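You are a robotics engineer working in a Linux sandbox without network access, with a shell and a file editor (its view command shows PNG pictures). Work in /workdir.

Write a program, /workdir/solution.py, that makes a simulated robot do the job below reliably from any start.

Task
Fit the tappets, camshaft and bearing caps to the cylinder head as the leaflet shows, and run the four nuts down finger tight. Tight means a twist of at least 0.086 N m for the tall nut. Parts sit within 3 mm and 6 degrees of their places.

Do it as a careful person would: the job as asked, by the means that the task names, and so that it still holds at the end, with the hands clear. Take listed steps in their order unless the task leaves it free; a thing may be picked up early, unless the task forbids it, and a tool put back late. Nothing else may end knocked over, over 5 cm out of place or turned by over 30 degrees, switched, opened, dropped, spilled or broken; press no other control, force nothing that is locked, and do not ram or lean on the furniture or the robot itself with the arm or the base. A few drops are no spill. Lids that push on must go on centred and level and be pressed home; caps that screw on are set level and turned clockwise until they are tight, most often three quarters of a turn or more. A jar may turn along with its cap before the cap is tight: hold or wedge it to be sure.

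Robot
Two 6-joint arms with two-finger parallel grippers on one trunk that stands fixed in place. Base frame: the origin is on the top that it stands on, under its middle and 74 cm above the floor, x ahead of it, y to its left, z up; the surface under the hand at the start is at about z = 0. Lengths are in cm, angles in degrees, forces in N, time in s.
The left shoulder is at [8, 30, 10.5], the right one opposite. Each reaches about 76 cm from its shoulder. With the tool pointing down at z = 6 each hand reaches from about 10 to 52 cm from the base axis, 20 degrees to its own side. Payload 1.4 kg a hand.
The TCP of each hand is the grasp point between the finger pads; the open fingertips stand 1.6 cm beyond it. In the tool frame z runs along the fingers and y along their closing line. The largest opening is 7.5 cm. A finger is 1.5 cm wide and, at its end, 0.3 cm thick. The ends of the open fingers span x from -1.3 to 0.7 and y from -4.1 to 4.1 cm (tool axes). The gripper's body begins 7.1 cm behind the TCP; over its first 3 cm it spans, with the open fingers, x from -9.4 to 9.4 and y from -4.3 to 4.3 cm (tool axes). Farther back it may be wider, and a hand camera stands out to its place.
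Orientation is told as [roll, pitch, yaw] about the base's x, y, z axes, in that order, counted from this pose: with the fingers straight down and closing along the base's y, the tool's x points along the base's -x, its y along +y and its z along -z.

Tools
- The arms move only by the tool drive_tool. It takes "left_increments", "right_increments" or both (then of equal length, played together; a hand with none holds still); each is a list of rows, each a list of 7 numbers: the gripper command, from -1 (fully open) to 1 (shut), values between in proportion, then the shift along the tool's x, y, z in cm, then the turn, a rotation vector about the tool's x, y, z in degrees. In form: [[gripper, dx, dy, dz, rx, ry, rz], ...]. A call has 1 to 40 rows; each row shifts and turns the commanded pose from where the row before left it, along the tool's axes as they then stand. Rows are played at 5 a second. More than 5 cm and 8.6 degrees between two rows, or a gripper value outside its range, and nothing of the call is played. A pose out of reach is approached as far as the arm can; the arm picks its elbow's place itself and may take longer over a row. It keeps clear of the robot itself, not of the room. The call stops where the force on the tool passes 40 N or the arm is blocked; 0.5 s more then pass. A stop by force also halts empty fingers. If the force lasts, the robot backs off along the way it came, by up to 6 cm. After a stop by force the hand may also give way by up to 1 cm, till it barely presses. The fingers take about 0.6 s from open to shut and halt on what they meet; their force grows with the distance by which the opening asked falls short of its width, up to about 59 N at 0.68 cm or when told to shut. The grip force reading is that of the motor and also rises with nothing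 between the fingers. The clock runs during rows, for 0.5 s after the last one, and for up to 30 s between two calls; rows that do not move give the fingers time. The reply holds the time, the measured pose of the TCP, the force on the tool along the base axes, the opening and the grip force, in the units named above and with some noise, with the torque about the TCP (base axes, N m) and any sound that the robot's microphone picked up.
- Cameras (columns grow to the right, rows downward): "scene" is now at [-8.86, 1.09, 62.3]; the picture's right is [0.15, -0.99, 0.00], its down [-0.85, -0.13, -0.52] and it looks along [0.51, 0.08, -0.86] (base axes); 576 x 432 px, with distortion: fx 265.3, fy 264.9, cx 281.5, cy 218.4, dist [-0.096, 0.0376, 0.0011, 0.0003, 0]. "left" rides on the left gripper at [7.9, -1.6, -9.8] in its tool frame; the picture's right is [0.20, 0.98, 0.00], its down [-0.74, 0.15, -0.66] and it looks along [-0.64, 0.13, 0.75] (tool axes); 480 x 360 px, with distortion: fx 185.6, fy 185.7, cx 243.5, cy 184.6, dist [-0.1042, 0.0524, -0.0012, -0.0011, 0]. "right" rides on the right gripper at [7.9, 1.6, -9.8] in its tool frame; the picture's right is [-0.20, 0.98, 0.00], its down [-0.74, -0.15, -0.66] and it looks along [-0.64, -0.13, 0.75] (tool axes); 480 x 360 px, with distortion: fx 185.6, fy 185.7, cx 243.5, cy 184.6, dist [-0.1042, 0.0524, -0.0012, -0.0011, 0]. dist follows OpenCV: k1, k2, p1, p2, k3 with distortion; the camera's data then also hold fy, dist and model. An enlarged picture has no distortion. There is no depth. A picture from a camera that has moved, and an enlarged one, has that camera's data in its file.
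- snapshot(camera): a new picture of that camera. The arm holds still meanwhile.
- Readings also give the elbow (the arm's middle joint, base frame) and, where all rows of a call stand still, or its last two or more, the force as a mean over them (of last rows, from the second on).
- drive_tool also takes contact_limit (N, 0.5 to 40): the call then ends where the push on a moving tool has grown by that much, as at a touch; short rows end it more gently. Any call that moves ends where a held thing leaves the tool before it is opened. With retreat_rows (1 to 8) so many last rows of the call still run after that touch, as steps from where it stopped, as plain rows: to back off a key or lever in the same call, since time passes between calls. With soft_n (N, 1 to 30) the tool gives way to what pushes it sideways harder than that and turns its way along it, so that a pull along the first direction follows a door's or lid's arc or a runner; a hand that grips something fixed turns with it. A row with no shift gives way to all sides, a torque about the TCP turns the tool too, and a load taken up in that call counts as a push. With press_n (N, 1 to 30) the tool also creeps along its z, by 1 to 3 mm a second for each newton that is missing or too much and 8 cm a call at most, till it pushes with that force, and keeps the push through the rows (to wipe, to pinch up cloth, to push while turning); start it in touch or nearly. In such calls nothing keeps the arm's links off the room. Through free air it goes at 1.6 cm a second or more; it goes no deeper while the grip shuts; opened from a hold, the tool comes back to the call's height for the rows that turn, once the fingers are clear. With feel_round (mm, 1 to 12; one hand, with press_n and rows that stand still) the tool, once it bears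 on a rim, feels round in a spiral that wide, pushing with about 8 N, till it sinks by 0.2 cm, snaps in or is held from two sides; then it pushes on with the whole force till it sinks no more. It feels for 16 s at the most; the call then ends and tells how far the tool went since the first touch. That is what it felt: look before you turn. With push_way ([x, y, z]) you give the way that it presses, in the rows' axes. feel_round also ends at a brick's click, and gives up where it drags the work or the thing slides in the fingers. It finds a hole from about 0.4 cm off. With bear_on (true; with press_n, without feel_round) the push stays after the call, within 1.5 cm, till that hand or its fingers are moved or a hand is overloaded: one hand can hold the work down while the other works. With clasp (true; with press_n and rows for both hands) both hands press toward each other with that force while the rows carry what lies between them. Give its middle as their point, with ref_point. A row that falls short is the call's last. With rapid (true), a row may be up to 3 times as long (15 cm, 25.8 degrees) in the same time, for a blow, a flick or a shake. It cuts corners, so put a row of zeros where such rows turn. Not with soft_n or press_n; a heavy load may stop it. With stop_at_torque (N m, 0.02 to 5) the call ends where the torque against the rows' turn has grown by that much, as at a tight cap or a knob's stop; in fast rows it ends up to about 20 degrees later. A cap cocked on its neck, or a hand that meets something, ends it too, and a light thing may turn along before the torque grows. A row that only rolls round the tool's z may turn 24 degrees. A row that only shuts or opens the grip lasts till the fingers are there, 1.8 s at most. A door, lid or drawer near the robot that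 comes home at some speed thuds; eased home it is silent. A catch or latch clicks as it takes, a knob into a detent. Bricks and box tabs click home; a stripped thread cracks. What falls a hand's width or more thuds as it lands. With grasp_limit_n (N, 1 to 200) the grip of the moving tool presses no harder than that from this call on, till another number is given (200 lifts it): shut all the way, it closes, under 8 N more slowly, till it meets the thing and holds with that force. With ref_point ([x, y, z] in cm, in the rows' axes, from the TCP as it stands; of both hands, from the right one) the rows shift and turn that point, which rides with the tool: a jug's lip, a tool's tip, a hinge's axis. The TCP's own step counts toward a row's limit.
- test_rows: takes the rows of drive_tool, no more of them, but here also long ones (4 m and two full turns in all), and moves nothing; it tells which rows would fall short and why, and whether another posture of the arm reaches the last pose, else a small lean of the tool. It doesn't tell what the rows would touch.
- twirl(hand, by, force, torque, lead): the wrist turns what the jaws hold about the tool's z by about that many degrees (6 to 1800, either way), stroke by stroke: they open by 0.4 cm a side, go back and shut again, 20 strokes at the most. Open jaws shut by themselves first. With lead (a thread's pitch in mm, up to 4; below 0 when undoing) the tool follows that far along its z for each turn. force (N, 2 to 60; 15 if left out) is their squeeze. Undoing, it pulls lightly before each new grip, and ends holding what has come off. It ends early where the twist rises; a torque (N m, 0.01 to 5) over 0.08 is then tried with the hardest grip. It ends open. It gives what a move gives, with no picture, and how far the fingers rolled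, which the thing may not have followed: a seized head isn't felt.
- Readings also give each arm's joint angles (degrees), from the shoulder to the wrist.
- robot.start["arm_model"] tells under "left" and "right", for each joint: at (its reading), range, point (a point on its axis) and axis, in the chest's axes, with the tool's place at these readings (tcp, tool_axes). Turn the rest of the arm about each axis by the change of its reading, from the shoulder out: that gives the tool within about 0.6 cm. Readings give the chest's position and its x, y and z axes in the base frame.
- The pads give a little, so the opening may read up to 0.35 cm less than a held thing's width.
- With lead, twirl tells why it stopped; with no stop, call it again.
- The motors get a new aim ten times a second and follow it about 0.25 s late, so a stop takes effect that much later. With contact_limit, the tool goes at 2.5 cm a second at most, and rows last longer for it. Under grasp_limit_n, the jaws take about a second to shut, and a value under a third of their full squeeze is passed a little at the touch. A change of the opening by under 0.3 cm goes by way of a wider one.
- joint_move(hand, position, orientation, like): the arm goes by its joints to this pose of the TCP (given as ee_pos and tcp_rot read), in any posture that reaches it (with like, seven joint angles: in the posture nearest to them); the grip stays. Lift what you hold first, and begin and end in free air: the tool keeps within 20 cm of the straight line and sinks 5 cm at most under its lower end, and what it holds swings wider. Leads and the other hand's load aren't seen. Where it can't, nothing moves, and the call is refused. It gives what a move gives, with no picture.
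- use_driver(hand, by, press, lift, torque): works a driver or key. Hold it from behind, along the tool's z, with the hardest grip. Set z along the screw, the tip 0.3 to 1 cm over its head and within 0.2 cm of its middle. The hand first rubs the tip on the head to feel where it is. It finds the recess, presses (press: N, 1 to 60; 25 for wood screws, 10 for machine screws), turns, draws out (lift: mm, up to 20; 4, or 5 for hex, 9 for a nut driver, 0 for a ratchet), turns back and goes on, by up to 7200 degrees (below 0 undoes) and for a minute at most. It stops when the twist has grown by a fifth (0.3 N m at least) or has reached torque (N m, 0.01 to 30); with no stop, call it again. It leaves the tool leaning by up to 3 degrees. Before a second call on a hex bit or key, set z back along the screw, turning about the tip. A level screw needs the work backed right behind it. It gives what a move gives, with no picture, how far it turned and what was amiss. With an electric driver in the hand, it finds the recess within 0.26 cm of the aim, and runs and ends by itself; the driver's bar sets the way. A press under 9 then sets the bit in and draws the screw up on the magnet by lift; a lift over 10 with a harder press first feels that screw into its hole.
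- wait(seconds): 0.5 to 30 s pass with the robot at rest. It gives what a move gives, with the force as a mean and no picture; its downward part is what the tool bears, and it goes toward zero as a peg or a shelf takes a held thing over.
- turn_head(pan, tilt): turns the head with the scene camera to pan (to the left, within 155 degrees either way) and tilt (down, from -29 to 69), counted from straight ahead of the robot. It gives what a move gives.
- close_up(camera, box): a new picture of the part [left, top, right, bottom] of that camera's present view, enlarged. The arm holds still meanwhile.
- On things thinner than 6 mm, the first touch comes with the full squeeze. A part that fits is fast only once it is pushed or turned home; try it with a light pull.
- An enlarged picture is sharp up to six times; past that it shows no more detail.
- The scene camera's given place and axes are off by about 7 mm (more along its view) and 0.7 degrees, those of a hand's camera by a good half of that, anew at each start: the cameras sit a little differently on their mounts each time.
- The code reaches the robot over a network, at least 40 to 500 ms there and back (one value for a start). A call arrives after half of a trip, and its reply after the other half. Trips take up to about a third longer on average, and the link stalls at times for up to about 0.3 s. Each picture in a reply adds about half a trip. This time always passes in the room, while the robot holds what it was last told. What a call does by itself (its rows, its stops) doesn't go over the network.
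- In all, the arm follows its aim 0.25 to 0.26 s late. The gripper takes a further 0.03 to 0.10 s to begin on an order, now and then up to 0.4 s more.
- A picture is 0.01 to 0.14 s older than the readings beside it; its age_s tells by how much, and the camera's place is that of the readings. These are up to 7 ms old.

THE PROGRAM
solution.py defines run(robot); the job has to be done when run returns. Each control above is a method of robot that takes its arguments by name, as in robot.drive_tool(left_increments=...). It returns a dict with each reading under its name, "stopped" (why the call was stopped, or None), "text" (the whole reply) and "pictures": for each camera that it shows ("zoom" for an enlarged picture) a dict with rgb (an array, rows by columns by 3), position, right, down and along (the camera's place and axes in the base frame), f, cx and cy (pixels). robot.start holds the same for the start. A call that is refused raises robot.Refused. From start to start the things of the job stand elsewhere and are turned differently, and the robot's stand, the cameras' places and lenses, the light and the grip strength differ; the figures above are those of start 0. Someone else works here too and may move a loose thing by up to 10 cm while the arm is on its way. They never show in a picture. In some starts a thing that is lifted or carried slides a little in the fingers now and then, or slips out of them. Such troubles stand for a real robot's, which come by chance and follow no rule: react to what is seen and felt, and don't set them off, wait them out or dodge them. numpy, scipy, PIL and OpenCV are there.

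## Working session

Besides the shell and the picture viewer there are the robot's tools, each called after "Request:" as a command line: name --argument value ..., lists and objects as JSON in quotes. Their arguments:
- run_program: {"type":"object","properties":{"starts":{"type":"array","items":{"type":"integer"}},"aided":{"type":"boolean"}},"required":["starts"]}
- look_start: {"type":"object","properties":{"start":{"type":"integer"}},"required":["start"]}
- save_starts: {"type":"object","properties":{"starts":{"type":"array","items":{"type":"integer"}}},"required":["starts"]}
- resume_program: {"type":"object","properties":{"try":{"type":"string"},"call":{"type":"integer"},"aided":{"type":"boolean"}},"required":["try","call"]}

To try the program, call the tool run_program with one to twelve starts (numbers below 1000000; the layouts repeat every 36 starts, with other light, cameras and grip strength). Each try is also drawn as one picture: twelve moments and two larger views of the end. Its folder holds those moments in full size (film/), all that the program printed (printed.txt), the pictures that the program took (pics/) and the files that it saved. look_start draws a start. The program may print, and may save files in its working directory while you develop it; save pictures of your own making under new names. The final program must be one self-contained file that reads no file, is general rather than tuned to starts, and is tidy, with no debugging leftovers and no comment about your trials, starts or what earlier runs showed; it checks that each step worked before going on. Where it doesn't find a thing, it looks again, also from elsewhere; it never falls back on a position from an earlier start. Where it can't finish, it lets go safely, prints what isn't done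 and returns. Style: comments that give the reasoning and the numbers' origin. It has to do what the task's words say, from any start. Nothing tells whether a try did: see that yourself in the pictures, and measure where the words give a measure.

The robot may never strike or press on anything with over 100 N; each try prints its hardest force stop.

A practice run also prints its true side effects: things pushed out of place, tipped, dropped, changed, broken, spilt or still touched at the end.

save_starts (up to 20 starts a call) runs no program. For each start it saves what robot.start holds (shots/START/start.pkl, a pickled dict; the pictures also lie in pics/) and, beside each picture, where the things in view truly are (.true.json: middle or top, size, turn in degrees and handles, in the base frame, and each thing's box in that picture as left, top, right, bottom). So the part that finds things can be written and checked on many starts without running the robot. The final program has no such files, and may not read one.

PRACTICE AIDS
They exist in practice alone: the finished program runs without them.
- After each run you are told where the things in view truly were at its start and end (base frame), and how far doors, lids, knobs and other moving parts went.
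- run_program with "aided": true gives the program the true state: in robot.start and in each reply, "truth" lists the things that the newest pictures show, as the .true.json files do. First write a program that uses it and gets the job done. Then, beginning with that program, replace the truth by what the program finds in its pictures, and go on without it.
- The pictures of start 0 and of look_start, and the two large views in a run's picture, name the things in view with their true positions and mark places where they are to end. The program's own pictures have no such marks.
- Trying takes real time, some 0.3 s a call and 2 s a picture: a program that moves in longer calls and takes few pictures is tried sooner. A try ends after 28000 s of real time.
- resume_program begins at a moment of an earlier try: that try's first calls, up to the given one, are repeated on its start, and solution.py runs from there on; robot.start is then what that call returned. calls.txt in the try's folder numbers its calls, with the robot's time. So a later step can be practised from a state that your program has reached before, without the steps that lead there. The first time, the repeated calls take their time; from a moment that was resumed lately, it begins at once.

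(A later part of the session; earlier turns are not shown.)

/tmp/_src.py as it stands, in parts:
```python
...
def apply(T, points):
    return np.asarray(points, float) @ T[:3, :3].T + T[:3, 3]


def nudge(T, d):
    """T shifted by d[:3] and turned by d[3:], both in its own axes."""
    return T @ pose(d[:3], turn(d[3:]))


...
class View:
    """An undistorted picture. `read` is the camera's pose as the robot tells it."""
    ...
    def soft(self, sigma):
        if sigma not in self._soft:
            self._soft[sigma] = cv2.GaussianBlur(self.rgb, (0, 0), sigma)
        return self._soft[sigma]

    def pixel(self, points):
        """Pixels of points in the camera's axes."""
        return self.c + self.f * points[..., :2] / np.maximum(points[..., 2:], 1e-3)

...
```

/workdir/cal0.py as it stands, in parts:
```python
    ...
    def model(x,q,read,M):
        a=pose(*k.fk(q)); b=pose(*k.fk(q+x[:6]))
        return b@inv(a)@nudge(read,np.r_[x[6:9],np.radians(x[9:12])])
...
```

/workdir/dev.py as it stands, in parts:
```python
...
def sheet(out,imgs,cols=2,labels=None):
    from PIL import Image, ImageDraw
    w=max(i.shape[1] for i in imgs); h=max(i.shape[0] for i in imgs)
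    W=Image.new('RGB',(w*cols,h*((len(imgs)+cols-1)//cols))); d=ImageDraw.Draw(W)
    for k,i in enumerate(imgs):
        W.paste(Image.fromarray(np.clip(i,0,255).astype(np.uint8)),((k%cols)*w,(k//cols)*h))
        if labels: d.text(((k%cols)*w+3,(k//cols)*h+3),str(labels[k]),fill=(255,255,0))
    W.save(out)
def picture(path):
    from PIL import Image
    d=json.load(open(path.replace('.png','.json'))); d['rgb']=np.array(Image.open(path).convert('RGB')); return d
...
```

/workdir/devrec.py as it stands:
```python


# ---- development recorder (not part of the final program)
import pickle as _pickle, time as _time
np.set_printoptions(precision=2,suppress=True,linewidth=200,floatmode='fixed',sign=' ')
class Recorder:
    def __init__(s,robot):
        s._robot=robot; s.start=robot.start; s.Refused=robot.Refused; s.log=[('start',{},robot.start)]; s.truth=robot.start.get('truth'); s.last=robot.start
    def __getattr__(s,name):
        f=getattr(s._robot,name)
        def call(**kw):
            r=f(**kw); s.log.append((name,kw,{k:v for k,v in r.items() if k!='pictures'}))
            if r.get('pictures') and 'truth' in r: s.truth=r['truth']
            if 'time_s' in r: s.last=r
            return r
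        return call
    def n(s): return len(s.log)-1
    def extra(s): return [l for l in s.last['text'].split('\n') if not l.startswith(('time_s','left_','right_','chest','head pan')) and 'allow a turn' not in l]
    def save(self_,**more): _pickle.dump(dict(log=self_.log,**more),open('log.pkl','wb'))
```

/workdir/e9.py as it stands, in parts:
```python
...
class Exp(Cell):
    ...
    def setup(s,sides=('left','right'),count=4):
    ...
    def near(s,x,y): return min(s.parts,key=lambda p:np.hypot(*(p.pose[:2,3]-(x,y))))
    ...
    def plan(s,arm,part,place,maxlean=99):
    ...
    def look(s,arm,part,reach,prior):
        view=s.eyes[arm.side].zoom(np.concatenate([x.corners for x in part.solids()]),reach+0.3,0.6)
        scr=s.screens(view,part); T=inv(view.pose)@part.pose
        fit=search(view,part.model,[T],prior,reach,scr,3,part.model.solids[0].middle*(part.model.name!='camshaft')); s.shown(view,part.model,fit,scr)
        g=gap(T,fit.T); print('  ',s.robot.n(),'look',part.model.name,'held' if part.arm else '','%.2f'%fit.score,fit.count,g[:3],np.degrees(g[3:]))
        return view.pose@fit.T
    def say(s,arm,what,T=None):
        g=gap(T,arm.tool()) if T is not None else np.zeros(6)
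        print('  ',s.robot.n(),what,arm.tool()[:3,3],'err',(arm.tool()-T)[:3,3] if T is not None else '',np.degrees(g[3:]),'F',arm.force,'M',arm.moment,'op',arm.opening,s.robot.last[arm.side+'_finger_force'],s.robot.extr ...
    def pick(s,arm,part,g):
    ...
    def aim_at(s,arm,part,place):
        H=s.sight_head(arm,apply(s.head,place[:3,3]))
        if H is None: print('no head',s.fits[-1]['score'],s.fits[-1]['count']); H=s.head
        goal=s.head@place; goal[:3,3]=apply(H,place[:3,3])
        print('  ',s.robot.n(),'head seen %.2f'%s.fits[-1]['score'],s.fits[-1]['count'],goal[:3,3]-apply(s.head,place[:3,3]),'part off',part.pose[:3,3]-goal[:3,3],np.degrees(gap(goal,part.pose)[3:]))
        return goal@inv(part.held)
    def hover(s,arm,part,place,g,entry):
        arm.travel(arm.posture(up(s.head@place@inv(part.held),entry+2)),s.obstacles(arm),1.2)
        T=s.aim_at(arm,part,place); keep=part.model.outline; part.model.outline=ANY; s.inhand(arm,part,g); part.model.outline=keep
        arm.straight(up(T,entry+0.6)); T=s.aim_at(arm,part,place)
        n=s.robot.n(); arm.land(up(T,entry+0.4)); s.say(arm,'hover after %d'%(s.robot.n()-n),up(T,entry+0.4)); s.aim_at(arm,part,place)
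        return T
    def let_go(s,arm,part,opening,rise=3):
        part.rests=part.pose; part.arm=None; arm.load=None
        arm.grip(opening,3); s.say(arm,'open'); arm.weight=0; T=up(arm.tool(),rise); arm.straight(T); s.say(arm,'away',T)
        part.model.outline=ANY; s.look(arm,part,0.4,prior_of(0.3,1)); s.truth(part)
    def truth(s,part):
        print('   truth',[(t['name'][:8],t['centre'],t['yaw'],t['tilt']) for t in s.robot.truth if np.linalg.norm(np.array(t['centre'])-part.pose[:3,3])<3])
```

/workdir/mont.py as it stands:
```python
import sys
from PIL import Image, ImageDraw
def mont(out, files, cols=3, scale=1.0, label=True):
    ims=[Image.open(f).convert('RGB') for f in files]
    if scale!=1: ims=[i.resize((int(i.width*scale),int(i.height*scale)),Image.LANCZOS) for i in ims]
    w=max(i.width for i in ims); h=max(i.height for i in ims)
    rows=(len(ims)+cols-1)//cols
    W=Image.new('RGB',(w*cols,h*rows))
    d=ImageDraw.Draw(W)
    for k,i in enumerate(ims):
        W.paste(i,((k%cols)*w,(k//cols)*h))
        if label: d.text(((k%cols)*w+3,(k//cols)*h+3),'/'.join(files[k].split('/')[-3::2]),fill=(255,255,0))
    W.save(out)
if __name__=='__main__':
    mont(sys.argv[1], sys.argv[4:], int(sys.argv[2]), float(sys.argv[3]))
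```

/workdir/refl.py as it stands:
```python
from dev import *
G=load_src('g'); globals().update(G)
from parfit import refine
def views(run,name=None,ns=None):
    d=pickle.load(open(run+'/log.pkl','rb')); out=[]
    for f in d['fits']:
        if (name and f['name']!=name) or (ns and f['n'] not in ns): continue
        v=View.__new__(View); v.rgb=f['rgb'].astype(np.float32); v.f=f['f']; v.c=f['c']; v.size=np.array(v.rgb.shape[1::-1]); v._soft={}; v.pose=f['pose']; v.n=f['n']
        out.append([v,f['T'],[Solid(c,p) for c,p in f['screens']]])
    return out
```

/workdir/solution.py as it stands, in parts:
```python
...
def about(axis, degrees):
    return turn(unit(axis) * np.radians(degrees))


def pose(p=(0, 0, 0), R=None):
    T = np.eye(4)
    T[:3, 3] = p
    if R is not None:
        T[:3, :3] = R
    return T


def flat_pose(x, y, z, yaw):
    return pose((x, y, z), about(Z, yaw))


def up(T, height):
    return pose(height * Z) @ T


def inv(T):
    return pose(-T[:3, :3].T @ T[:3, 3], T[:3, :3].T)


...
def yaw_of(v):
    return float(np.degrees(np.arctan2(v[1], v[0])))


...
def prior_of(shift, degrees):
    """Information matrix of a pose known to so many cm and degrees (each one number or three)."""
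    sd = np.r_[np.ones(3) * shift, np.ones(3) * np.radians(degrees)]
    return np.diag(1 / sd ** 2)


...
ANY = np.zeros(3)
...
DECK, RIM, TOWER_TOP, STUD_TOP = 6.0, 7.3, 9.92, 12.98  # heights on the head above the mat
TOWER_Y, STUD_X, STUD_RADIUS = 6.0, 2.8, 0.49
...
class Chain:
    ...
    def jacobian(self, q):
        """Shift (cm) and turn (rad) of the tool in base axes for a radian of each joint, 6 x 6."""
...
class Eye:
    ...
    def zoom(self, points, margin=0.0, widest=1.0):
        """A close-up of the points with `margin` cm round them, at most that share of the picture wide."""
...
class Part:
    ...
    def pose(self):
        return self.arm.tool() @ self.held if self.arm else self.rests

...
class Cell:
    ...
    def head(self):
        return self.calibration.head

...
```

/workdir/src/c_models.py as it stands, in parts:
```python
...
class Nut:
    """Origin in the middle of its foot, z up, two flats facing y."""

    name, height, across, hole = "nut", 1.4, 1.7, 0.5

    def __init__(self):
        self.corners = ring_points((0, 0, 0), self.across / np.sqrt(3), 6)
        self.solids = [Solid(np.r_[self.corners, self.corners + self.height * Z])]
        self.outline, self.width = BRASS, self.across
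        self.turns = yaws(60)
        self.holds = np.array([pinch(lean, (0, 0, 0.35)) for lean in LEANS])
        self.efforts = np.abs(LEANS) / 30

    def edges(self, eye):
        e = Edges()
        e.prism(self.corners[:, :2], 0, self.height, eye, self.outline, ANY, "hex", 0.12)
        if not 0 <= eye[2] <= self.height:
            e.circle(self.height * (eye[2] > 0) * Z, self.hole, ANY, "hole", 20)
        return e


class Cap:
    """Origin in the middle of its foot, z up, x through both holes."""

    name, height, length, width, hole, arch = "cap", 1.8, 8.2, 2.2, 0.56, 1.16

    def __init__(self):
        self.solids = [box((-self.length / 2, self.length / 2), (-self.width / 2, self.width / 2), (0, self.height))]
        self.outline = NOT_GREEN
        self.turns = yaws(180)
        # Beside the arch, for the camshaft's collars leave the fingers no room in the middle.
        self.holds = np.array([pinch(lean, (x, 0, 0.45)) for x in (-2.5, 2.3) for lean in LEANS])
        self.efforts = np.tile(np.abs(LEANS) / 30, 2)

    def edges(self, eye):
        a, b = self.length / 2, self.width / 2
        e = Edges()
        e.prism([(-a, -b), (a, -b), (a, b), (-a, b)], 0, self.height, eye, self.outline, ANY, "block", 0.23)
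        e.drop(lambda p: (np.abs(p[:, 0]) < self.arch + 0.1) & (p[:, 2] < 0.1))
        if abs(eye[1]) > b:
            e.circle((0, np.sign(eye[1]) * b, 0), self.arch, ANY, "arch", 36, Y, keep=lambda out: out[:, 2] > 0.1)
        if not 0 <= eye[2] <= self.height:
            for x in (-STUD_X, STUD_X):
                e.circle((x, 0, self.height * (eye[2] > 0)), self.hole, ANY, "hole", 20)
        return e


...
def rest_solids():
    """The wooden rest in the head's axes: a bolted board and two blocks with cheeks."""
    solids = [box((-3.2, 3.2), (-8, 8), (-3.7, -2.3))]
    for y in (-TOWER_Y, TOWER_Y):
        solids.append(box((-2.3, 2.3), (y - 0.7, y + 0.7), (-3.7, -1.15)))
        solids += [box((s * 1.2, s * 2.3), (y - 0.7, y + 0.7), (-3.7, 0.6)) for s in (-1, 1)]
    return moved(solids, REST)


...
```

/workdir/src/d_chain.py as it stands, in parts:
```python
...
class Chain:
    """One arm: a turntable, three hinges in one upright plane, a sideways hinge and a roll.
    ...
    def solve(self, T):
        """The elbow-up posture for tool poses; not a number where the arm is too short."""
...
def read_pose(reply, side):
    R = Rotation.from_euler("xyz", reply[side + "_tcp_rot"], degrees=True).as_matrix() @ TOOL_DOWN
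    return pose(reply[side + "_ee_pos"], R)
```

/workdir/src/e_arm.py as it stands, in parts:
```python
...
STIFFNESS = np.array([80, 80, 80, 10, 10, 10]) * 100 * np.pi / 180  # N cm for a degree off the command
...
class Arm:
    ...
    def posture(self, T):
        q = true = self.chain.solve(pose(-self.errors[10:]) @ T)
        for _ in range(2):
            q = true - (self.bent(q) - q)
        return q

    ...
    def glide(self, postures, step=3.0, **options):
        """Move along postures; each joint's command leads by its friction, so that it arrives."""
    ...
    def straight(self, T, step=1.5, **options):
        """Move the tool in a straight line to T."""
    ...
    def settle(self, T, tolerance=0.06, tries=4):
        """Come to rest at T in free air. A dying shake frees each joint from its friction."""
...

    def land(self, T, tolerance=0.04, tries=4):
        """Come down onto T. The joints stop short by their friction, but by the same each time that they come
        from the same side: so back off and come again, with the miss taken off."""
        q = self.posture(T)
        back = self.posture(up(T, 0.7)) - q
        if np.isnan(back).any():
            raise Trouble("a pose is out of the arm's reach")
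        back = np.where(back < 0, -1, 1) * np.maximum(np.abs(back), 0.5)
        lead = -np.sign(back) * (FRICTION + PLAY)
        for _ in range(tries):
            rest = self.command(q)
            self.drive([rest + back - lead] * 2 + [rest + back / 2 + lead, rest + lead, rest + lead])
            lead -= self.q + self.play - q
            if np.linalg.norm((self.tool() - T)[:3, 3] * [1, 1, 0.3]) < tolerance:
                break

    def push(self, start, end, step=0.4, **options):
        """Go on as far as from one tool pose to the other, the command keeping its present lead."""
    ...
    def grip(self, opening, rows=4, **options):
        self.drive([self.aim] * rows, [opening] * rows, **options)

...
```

View /workdir/v/a.png

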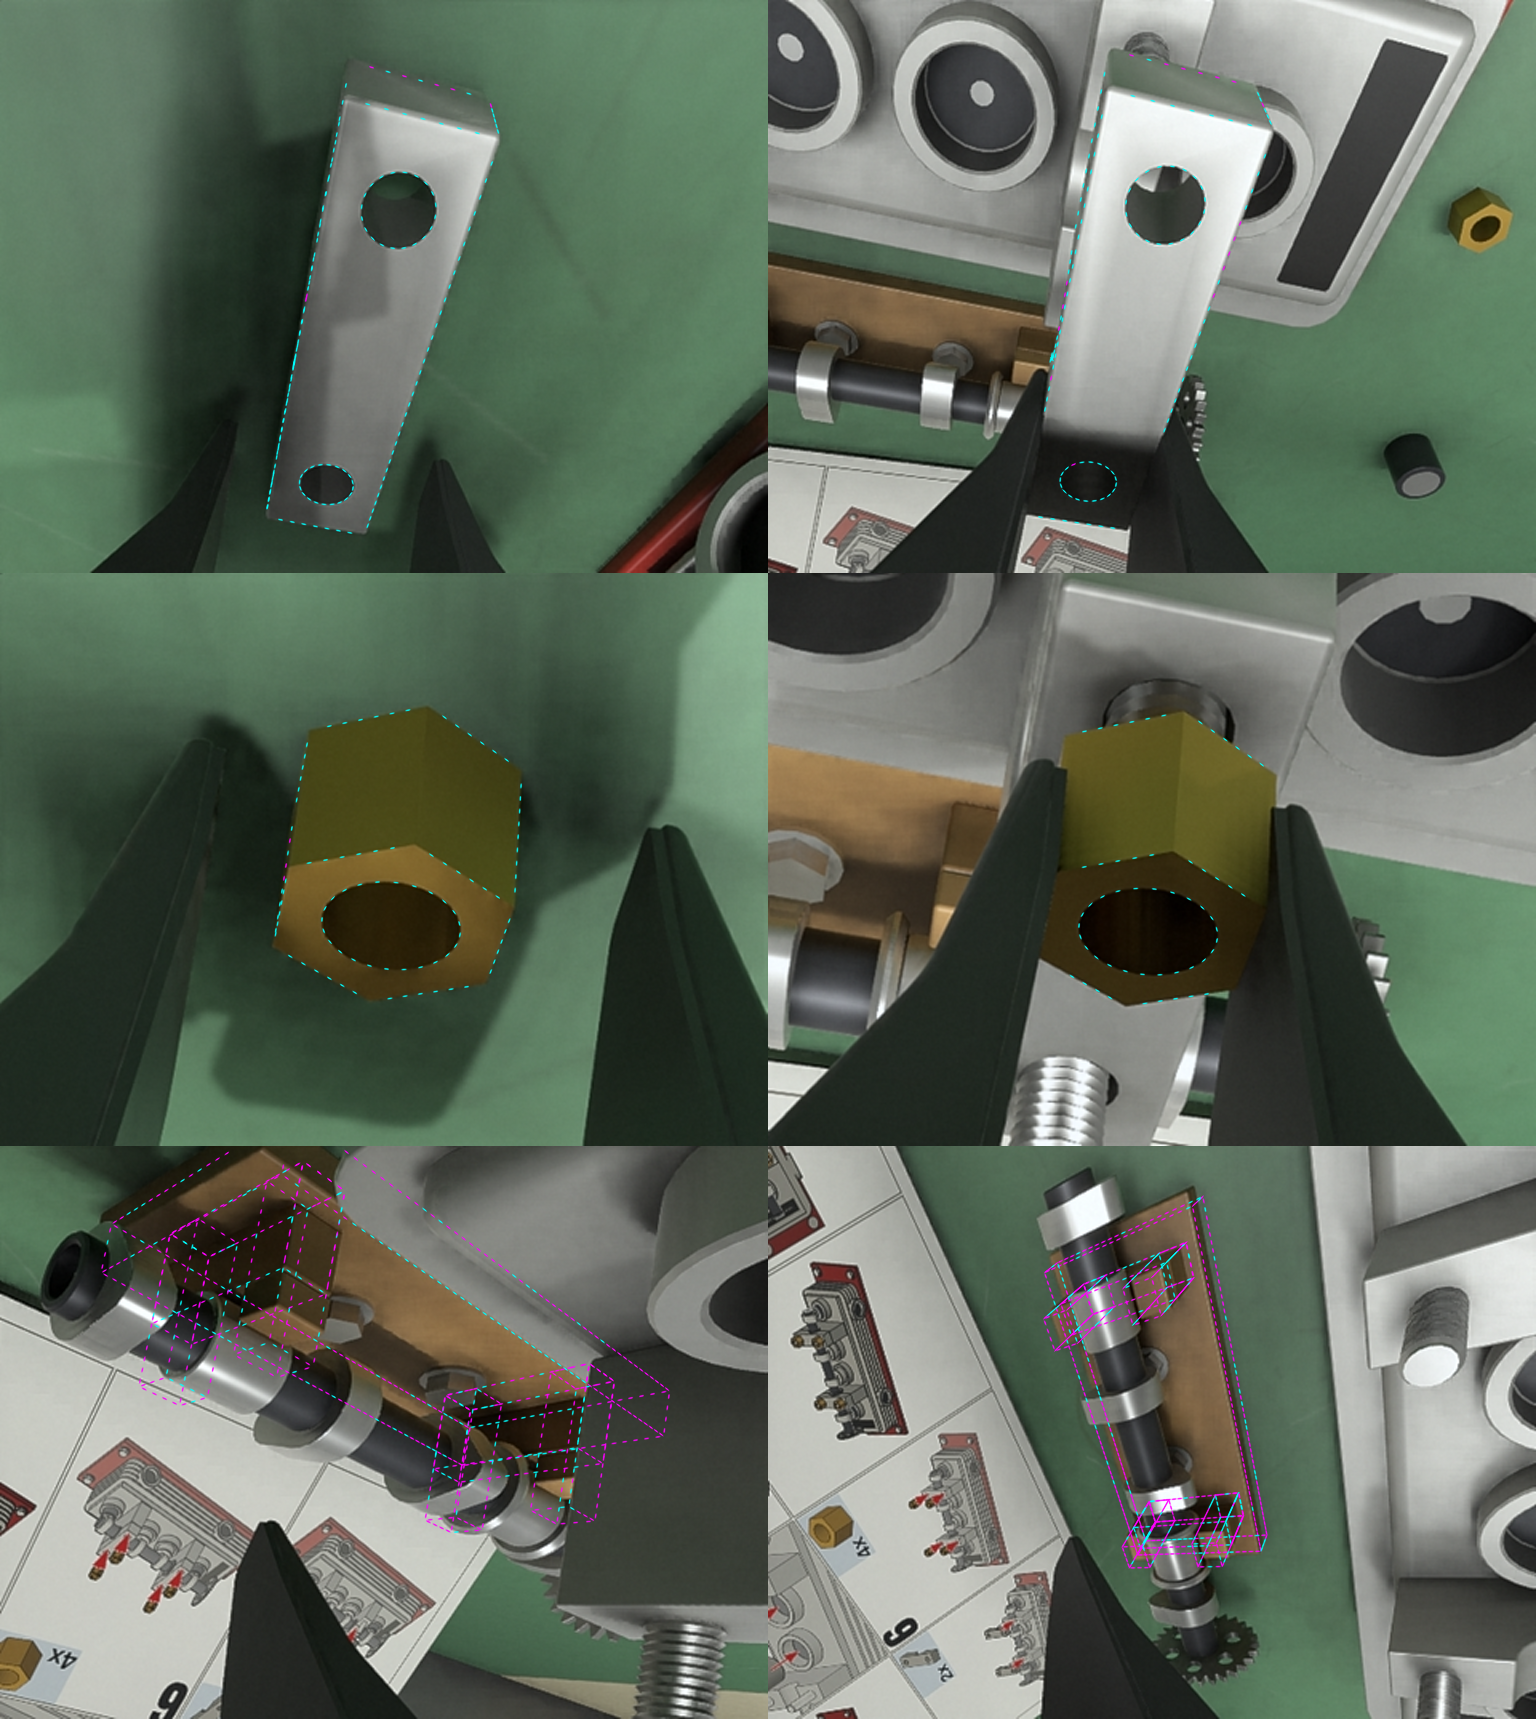

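```bash
cd /workdir && python3 - <<'EOF'
p='src/c_models.py'; s=open(p).read()
s=s.replace('"nut", 1.4, 1.7, 0.5','"nut", 1.4, 1.7, 0.528').replace('"cap", 1.8, 8.2, 2.2, 0.56, 1.16','"cap", 1.8, 8.15, 2.19, 0.55, 1.13')
s=s.replace("(-3.7, -2.3))]","(-3.7, -2.5))]").replace("(-3.7, 0.6))","(-3.7, 0.0))")
open(p,'w').write(s)
EOF
cat > t12.py <<'EOF'
from refl import *
def cmds(run,side):
    d=pickle.load(open(run+'/log.pkl','rb')); st=d['log'][0][2]; ch=Chain(st,side); T=read_pose(st,side); out=[]
    for i,(n,kw,r) in enumerate(d['log']):
        if n=='drive_tool' and side+'_increments' in kw:
            P=[]
            for row in kw[side+'_increments']:
                T=nudge(T,np.r_[row[1:4],np.radians(row[4:])]); P.append(ch.solve(T))
            out.append((i,np.array(P),ch.solve(read_pose(r,side)),r['time_s']))
    return out
if __name__=='__main__':
  for run,rng in (('runs/011_start0',(61,68)),('runs/012_start0',(70,77))):
    prev=None
    for i,P,q,t in cmds(run,'left'):
        if rng[0]<=i<=rng[1]:
            print(i,t,'moved',q-prev,'cmd-q',P[-1]-q)
            for p in P[[0,-3,-1]] if len(P)>3 else P: print('        row-prev',p-prev)
        prev=q
EOF
python3 t12.py
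```

```text
61 90.9 moved [-0.   -0.46  4.57 -3.64  0.38 -0.23] cmd-q [ 0.05 -1.33  0.77 -0.42  0.16 -0.44]
        row-prev [ 0.05 -1.79  5.34 -4.06  0.54 -0.67]
63 93.4 moved [-0.56 -0.35  0.46 -0.3  -0.64 -0.35] cmd-q [-0.27 -1.31  0.85 -0.57  0.47 -0.36]
        row-prev [ 0.37  0.08 -1.66  1.42 -1.5   0.58]
        row-prev [-0.59 -1.41  0.33 -0.03 -0.42 -0.45]
        row-prev [-0.84 -1.66  1.31 -0.87 -0.17 -0.7 ]
64 95.2 moved [-0.09 -1.32  0.98 -0.73  0.01 -0.11] cmd-q [-0.24 -0.68  0.23 -0.11  0.48 -0.25]
        row-prev [ 0.99  1.12 -2.47  1.99 -0.88  0.93]
        row-prev [-0.08 -1.75  0.22  0.01  0.24 -0.11]
        row-prev [-0.33 -2.    1.2  -0.84  0.49 -0.36]
65 97.0 moved [-0.09  0.85 -0.8   0.75  0.04  0.06] cmd-q [-0.12 -0.9   0.41 -0.4   0.46 -0.2 ]
        row-prev [ 1.04  1.81 -2.82  2.26 -0.91  0.94]
        row-prev [ 0.05  0.2  -1.39  1.2   0.25  0.11]
        row-prev [-0.2  -0.05 -0.4   0.35  0.5  -0.14]
66 98.9 moved [ 0.35  0.06 -0.19 -0.07  0.15  0.26] cmd-q [-0.34 -1.19  0.78 -0.62  0.33 -0.35]
        row-prev [ 1.01  1.18 -2.2   1.8  -0.98  0.77]
        row-prev [ 0.26 -0.88 -0.4   0.16  0.23  0.16]
        row-prev [ 0.01 -1.13  0.58 -0.69  0.48 -0.09]
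68 101.0 moved [-0.1  -0.48  3.1  -2.7  -0.06 -0.1 ] cmd-q [-0.24 -1.07  0.88 -0.76  0.4  -0.25]
        row-prev [-0.34 -1.32  1.87 -1.57  0.33 -0.35]
        row-prev [-0.34 -1.44  2.94 -2.52  0.33 -0.35]
        row-prev [-0.34 -1.55  3.99 -3.46  0.33 -0.35]
70 113.7 moved [ 0.23 -0.47  3.72 -3.11 -0.17  0.29] cmd-q [ 0.26 -0.62  0.34 -0.47 -0.35  0.3 ]
        row-prev [ 0.48 -1.09  4.06 -3.58 -0.52  0.59]
72 116.2 moved [-0.11 -1.09  1.04 -1.23  0.29  0.3 ] cmd-q [-0.13 -0.77  1.02 -1.03  0.4  -0.38]
        row-prev [ 0.97 -0.12 -0.74 -0.06 -0.64  1.2 ]
        row-prev [ 0.01 -1.61  1.16 -1.46  0.44  0.17]
        row-prev [-0.24 -1.86  2.07 -2.27  0.69 -0.08]
73 118.0 moved [ 0.17 -0.34  1.04 -1.15  0.24 -0.05] cmd-q [-0.07 -0.57  0.51 -0.61  0.18 -0.28]
        row-prev [ 0.84  1.12 -2.31  1.91 -0.95  0.85]
        row-prev [ 0.36 -0.66  0.64 -0.96  0.17 -0.07]
        row-prev [ 0.11 -0.91  1.55 -1.76  0.42 -0.32]
74 119.9 moved [ 0.09 -0.   -0.32  0.41 -0.42  0.08] cmd-q [ 0.02 -0.37  0.32 -0.6   0.38 -0.3 ]
        row-prev [ 0.48  1.27 -2.83  2.64 -0.97  0.84]
        row-prev [ 0.36 -0.13 -0.91  0.61 -0.28  0.03]
        row-prev [ 0.11 -0.38 -0.   -0.19 -0.03 -0.22]
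75 121.8 moved [ 0.05  0.33 -0.77  0.46  0.29  0.04] cmd-q [ 0.06 -0.51  0.9  -1.05  0.22 -0.33]
        row-prev [ 0.3   1.07 -2.32  2.22 -0.68  0.74]
        row-prev [ 0.36  0.07 -0.77  0.21  0.26 -0.03]
        row-prev [ 0.11 -0.18  0.13 -0.59  0.51 -0.28]
77 124.2 moved [-0.07 -0.21  2.53 -2.22  0.03 -0.18] cmd-q [ 0.13 -0.5   0.62 -0.88  0.2  -0.14]
        row-prev [ 0.06 -0.55  1.36 -1.46  0.22 -0.33]
        row-prev [ 0.06 -0.63  2.26 -2.28  0.22 -0.33]
        row-prev [ 0.06 -0.7   3.15 -3.1   0.22 -0.33]
```

```bash
cd /workdir && python3 - <<'EOF'
p='src/e_arm.py'; s=open(p).read()
s=s.replace("lead -= self.q + self.play - q","lead -= 0.5 * (self.q + self.play - q)").replace("def land(self, T, tolerance=0.04, tries=4)","def land(self, T, tolerance=0.06, tries=5)").replace("[1, 1, 0.3]) < tolerance","[1, 1, 0.15]) < tolerance")
open(p,'w').write(s)
EOF
cat > e10.py <<'EOF'
def twist(a):
    return np.linalg.solve(a.chain.jacobian(a.q).T,STIFFNESS*(a.aim-a.q))[5]/100
def strokes(c,a,p,T,stud,n,span=120,force=20):
    def tool(deg,z): return pose(stud+z*Z,about(Z,deg))@pose(-stud)@T
    z=a.tool()[2,3]-T[2,3]-0.05
    for k in range(n):
        degs=np.linspace(0,-span,16)
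        stopped=a.glide(a.posture(np.array([tool(d,z+0.15*d/360) for d in degs[1:]])),stop_at_torque=0.15)
        z-=0.05
        E=tool(-span,z); c.say(a,'stroke %d'%k,E); print('      twist %.3f'%twist(a),a.aim-a.q)
        if k%3==0 or stopped: c.look(a,p,0.4,prior_of(0.3,(1,1,10))); c.truth(p)
        if stopped: break
        a.grip(2.6,2)
        a.glide(a.posture(np.array([tool(d,z+0.05) for d in degs[::-1][1:]])))
        a.grip(0,4,grasp_limit_n=force)
    at=yaw_of((a.tool()@inv(T))[:3,0]); print('stopped at',at)
    a.grip(2.6,2); a.straight(up(a.tool(),3)); a.settle(a.tool()); c.say(a,'resynced')
    at+=60*np.floor((5-at)/60); a.straight(up(tool(at,z),3)); a.straight(tool(at,z+0.05)); a.grip(0,4,grasp_limit_n=200)
    c.say(a,'gripped',tool(at,z)); N=c.look(a,p,0.4,prior_of(0.3,(1,1,10))); print('nut yaw',yaw_of(N[:3,0])); c.truth(p)
    for k in range(1,22):
        a.glide(a.posture(np.array([tool(at-2.5*k,z)]*2)))
        print(k,'cmd %.1f'%(at-2.5*k),'tool %.1f'%yaw_of((a.tool()@inv(T))[:3,0]),'twist %.3f'%twist(a),'lag6 %.2f'%(a.aim-a.q)[5],a.moment,a.opening,c.robot.extra(),end=' ')
        c.eyes[a.side].zoom(p.pose[:3,3],3); c.truth(p)
        if 'crack' in c.robot.last['text'] or abs(twist(a))>2.5: break
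def run(robot):
    robot=Recorder(robot); c=Exp(robot)
    try:
        c.setup(('left',)); a=c.arms['left']
        for (x,y),place,entry in (((16.4,13.5),pose((0,6,TOWER_TOP)),3.06),):
            p=c.near(x,y); g,P=c.plan(a,p,c.head@place); place=inv(c.head)@P
            c.pick(a,p,g)
            T=c.hover(a,p,place,g,entry)
            a.push(up(T,entry+0.4),up(T,-0.3)); c.say(a,'seat',T); c.aim_at(a,p,place)
            c.let_go(a,p,p.model.width+0.8)
        p=c.near(21.5,31.1); m=p.model; m.holds=m.holds[2:3]; m.efforts=m.efforts[2:3]
        place=pose((-STUD_X,6,STUD_TOP)); g,P=c.plan(a,p,c.head@place); place=inv(c.head)@P
        place=place@flat_pose(0,0,0,60)
        c.pick(a,p,g); T=c.hover(a,p,place,g,0)
        a.push(up(T,0.4),up(T,-1.0),0.2); c.say(a,'set',T); c.aim_at(a,p,place); p.model.outline=ANY; c.look(a,p,0.4,prior_of(0.3,1)); c.truth(p)
        strokes(c,a,p,T,(T@p.held)[:3,3],26)
        c.let_go(a,p,2.8)
    finally:
        robot.save(fits=c.fits)
EOF
cat src/*.py devrec.py e9.py e10.py > solution.py; python3 -c "import ast;ast.parse(open('solution.py').read())"
```

```text
(no output)
```

Request:
run_program --starts '[0]' --aided true

```text
start 0: the program ran to its end; ended at 175 s after 127 calls; force stops 0; side effects: none; picture: runs/013_start0/film.png
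truly, at the start (base frame, cm): small black tappet middle [30.5, -31.6, 1.3], turned 115.0 degrees; large bright tappet middle [40.4, -19.7, 1.3], turned 8.0 degrees; small black tappet middle [45.5, 30.3, 1.3], turned -165.0 degrees; bearing cap middle [16.4, 13.5, 0.9], turned 9.0 degrees; bearing cap middle [44.7, -34.1, 0.9], turned -100.0 degrees; camshaft middle [44.0, 5.7, 3.7], turned -90.0 degrees; tall nut middle [33.2, 26.0, 0.7], turned 112.0 degrees; tall nut middle [21.5, 31.1, 0.7], turned -91.0 degrees; tall nut middle [37.2, -14.6, 0.7], turned -3.0 degrees; tall nut middle [17.3, -1.7, 0.7], turned 81.0 degrees; leaflet middle [61.8, 1.2, 13.3], turned -87.0 degrees
truly, at the end (base frame, cm): small black tappet middle [30.5, -31.6, 1.3], turned 115.0 degrees; large bright tappet middle [40.4, -19.7, 1.3], turned 8.0 degrees; large bright tappet middle [22.6, 41.3, 1.3], turned -161.0 degrees; small black tappet middle [45.5, 30.3, 1.3], turned -165.0 degrees; bearing cap middle [31.0, 11.3, 10.9], turned 90.0 degrees; bearing cap middle [44.7, -34.1, 0.9], turned -100.0 degrees; camshaft middle [44.0, 5.7, 3.7], turned -90.0 degrees; tall nut middle [33.2, 26.0, 0.7], turned 112.0 degrees; tall nut middle [30.3, 30.8, 0.7], turned -92.0 degrees; tall nut middle [37.2, -14.6, 0.7], turned -3.0 degrees; tall nut middle [17.3, -1.7, 0.7], turned 81.0 degrees; leaflet middle [61.8, 1.2, 13.3], turned -87.0 degrees
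2  11.32  17.23] err  [ 0.00  0.00  0.00] F [-0.10  0.30  0.20] M [ 0.00 -0.01  0.02] op 2.62 0.1 []
   81 gripped [ 28.05  11.43  14.44] err [ 0.03 -0.32  0.06] [ 0.81 -0.19 -0.15] F [ 2.20 -3.00  2.30] M [ 0.02  0.14  0.00] op 0.91 58.6 []
   82 look nut held 0.32 43 [-0.16  0.28 -0.04] [ 0.07  0.14  2.66]
nut yaw -15.590421110799166
   truth []
1 cmd -20.8 tool -18.6 twist -0.431 lag6 2.67 [ 0.14  0.03  0.42] 0.91 []    truth []
2 cmd -23.3 tool -19.5 twist -0.753 lag6 4.30 [ 0.08  0.01  0.64] 0.91 []    truth []
3 cmd -25.8 tool -21.9 twist -0.754 lag6 4.41 [ 0.07  0.09  0.65] 0.91 []    truth []
4 cmd -28.3 tool -24.6 twist -0.698 lag6 4.14 [-0.04  0.06  0.64] 0.91 []    truth []
5 cmd -30.8 tool -27.2 twist -0.701 lag6 4.15 [-0.15  0.02  0.60] 0.91 []    truth []
6 cmd -33.3 tool -29.7 twist -0.707 lag6 4.17 [-0.15  0.06  0.62] 0.91 []    truth []
7 cmd -35.8 tool -32.5 twist -0.648 lag6 3.81 [ 0.09  0.05  0.54] 0.91 []    truth []
8 cmd -38.3 tool -36.0 twist -0.485 lag6 2.93 [-0.13  0.01  0.36] 0.91 []    truth []
9 cmd -40.8 tool -38.1 twist -0.539 lag6 3.27 [-0.15  0.00  0.43] 0.88 []    truth []
10 cmd -43.3 tool -40.6 twist -0.553 lag6 3.25 [ 0.00 -0.12  0.41] 0.88 []    truth []
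11 cmd -45.8 tool -42.9 twist -0.556 lag6 3.31 [ 0.00 -0.16  0.42] 0.91 []    truth []
12 cmd -48.3 tool -44.9 twist -0.642 lag6 3.79 [-0.10  0.07  0.50] 0.91 []    truth []
13 cmd -50.8 tool -47.1 twist -0.756 lag6 4.18 [-0.14 -0.05  0.60] 0.91 []    truth []
14 cmd -53.3 tool -48.9 twist -0.933 lag6 4.94 [-0.06  0.04  0.68] 0.91 []    truth []
15 cmd -55.8 tool -51.3 twist -0.952 lag6 5.01 [-0.12 -0.07  0.70] 0.91 []    truth []
16 cmd -58.3 tool -54.1 twist -0.888 lag6 4.80 [-0.04 -0.11  0.62] 0.91 []    truth []
17 cmd -60.8 tool -57.1 twist -0.778 lag6 4.16 [-0.04 -0.06  0.62] 0.91 []    truth []
18 cmd -63.3 tool -59.9 twist -0.725 lag6 3.86 [-0.03 -0.03  0.58] 0.91 []    truth []
19 cmd -65.8 tool -62.3 twist -0.714 lag6 3.90 [-0.01  0.08  0.48] 0.91 []    truth []
20 cmd -68.3 tool -65.0 twist -0.721 lag6 3.70 [-0.06 -0.07  0.55] 0.91 []    truth []
21 cmd -70.8 tool -67.6 twist -0.583 lag6 3.64 [ 0.00  0.17  0.47] 0.91 []    truth []
   125 open [ 28.42  11.53  14.44] err  [ 0.00  0.00  0.00] F [ 0.20 -0.20 -0.70] M [-0.03  0.07  0.06] op 2.8 0.1 []
   126 away [ 28.48  11.49  17.46] err [ 0.06 -0.05  0.02] [-0.16 -0.27  0.05] F [-3.70  2.70 -3.20] M [-0.05 -0.05  0.01] op 2.8 0.0 []
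   127 look nut  0.30 88 [-0.22 -0.30 -0.15] [ 0.18 -0.32 -0.02]
   truth []
```

```bash
cd /workdir && grep -n "look nut\|shut" runs/013_start0/printed.txt | head -6 | cut -c1-200; python3 mont.py v/a.png 3 1.0 shots/{3,5,8,10,12,14,16,17,19}/pics/000_scene.png
```

```text
7:   23 shut [ 16.32  11.28   1.83] err [-0.18  0.12 -0.21] [ 0.35  0.43  0.11] F [-1.00 -0.20  1.80] M [ 0.11 -0.01  0.05] op 2.13 58.7 []
26:   42 look nut  0.14 88 [ 1.94 -0.84  0.07] [ 0.01  0.03  0.14]
27:   44 look nut  0.14 94 [ 0.00  0.04  0.01] [ 0.02  0.01  0.29]
29:   46 look nut  0.15 94 [ 0.28  0.42  0.03] [ 0.02  0.03  0.27]
30:   47 shut [ 22.83  32.08   1.93] err [-0.17  0.03 -0.14] [-0.60  0.34 -0.13] F [ 0.90 -1.00  2.10] M [ 0.01  0.06 -0.04] op 0.0 41.2 []
31:   48 look nut held 0.07 45 [-0.01  0.00 -0.01] [ 0.00 -0.01  0.00]
```

View /workdir/v/a.png

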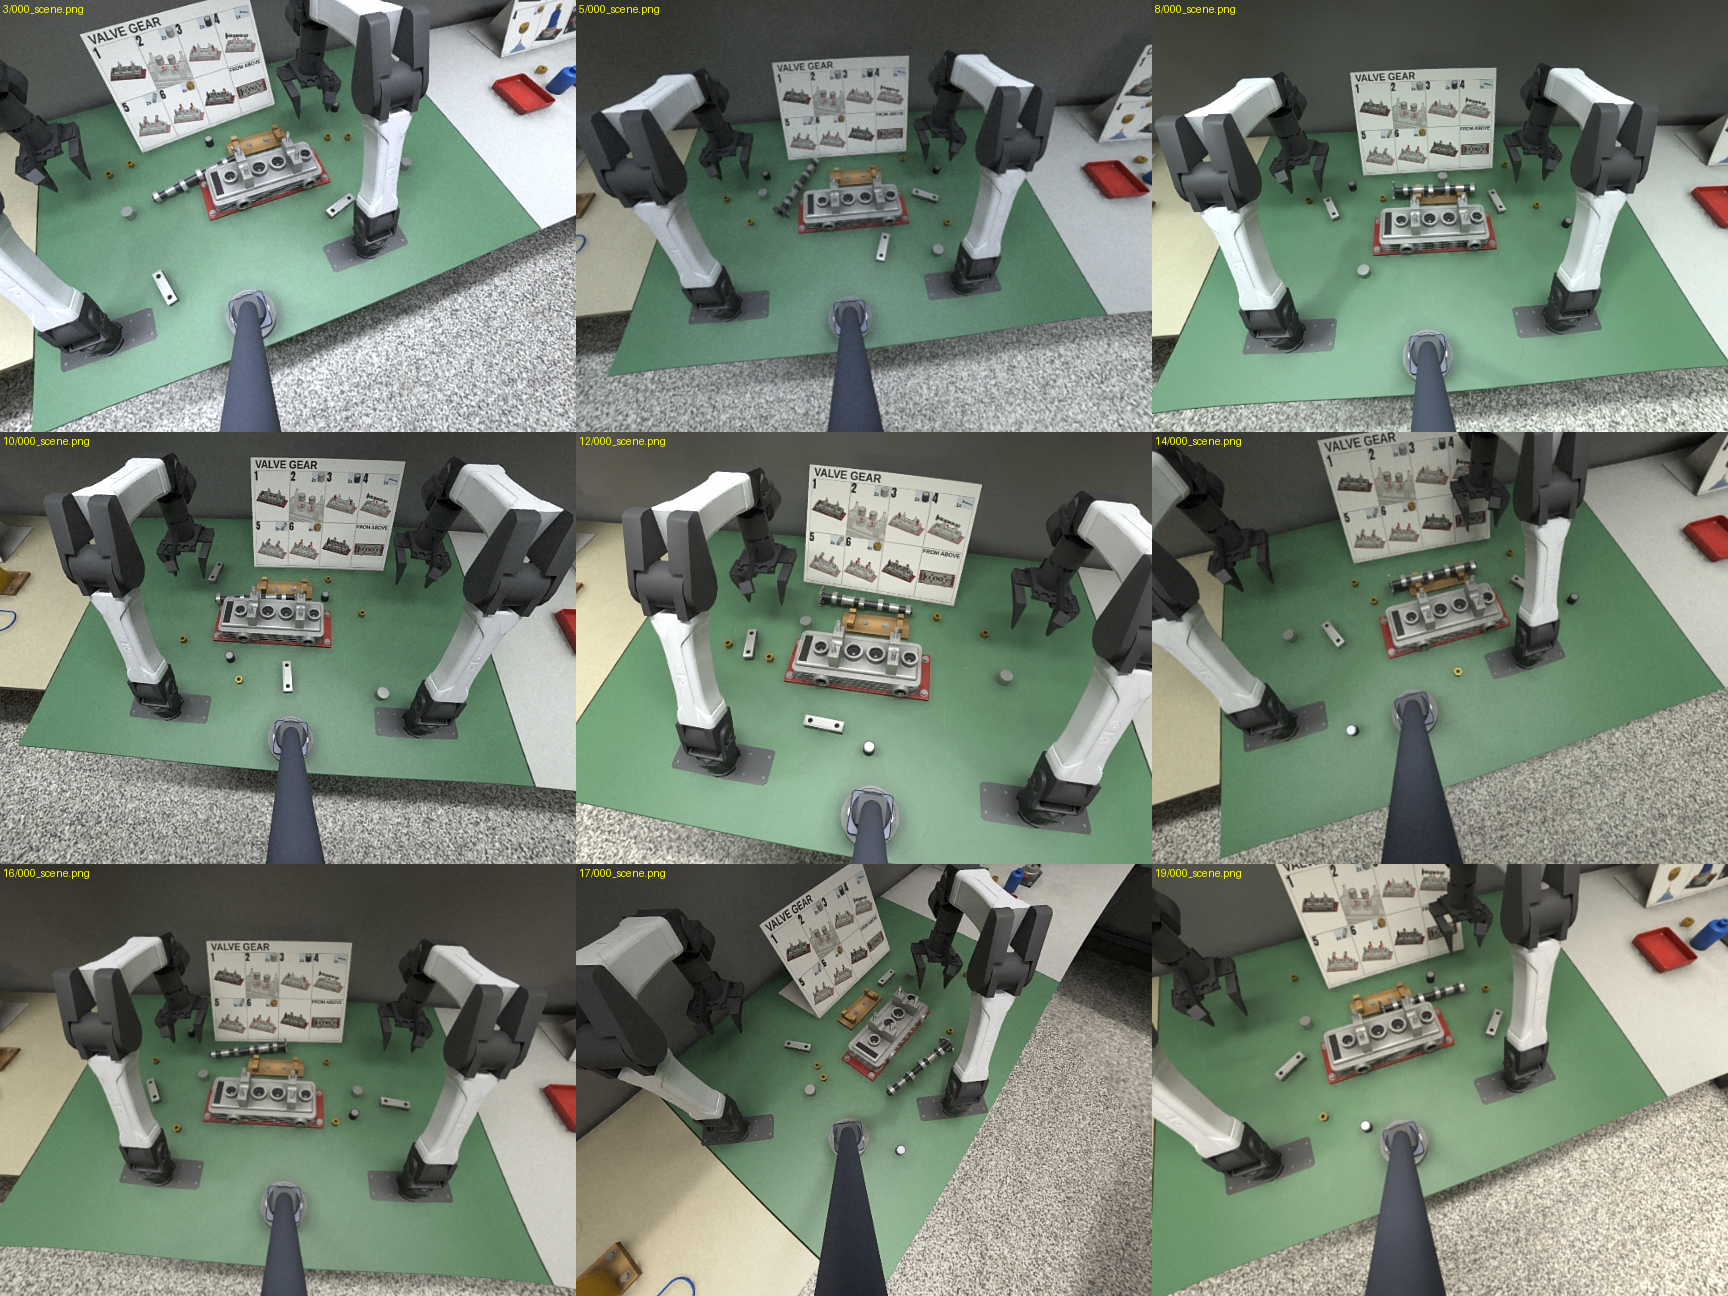

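```bash
cd /workdir && df -h . | tail -1; du -sh runs; cat > t13.py <<'EOF'
from refl import *
import cv2
imgs=[]
for run in ('runs/011_start0','runs/009_start15'):
    for f in sorted(glob.glob(run+'/pics/*_scene.png'))[1:2]:
        v=View(picture(f)); v.pose=v.read
        r,g,b=np.log(v.soft(0.8)+12).transpose(2,0,1)
        im=cv2.resize(v.rgb,None,fx=1.5,fy=1.5).astype(np.uint8)
        for y in (30,-30):
            P=v.pixel(apply(inv(v.pose),[(8+a,y+b,0) for a,b in ((-3.6,-10),(3.6,-10),(3.6,10),(-3.6,10))]))
            cv2.polylines(im,[np.rint(P*1.5).astype(np.int32)],True,(255,0,255))
        imgs+=[im,cv2.resize(np.clip((g-r+0.2)/0.8*255,0,255)[...,None].repeat(3,2),None,fx=1.5,fy=1.5)]
sheet('v/a.png',imgs,2)
EOF
python3 t13.py
```

```text
/dev/vda        252G  1.8G   80G   3% /
338M	runs
```

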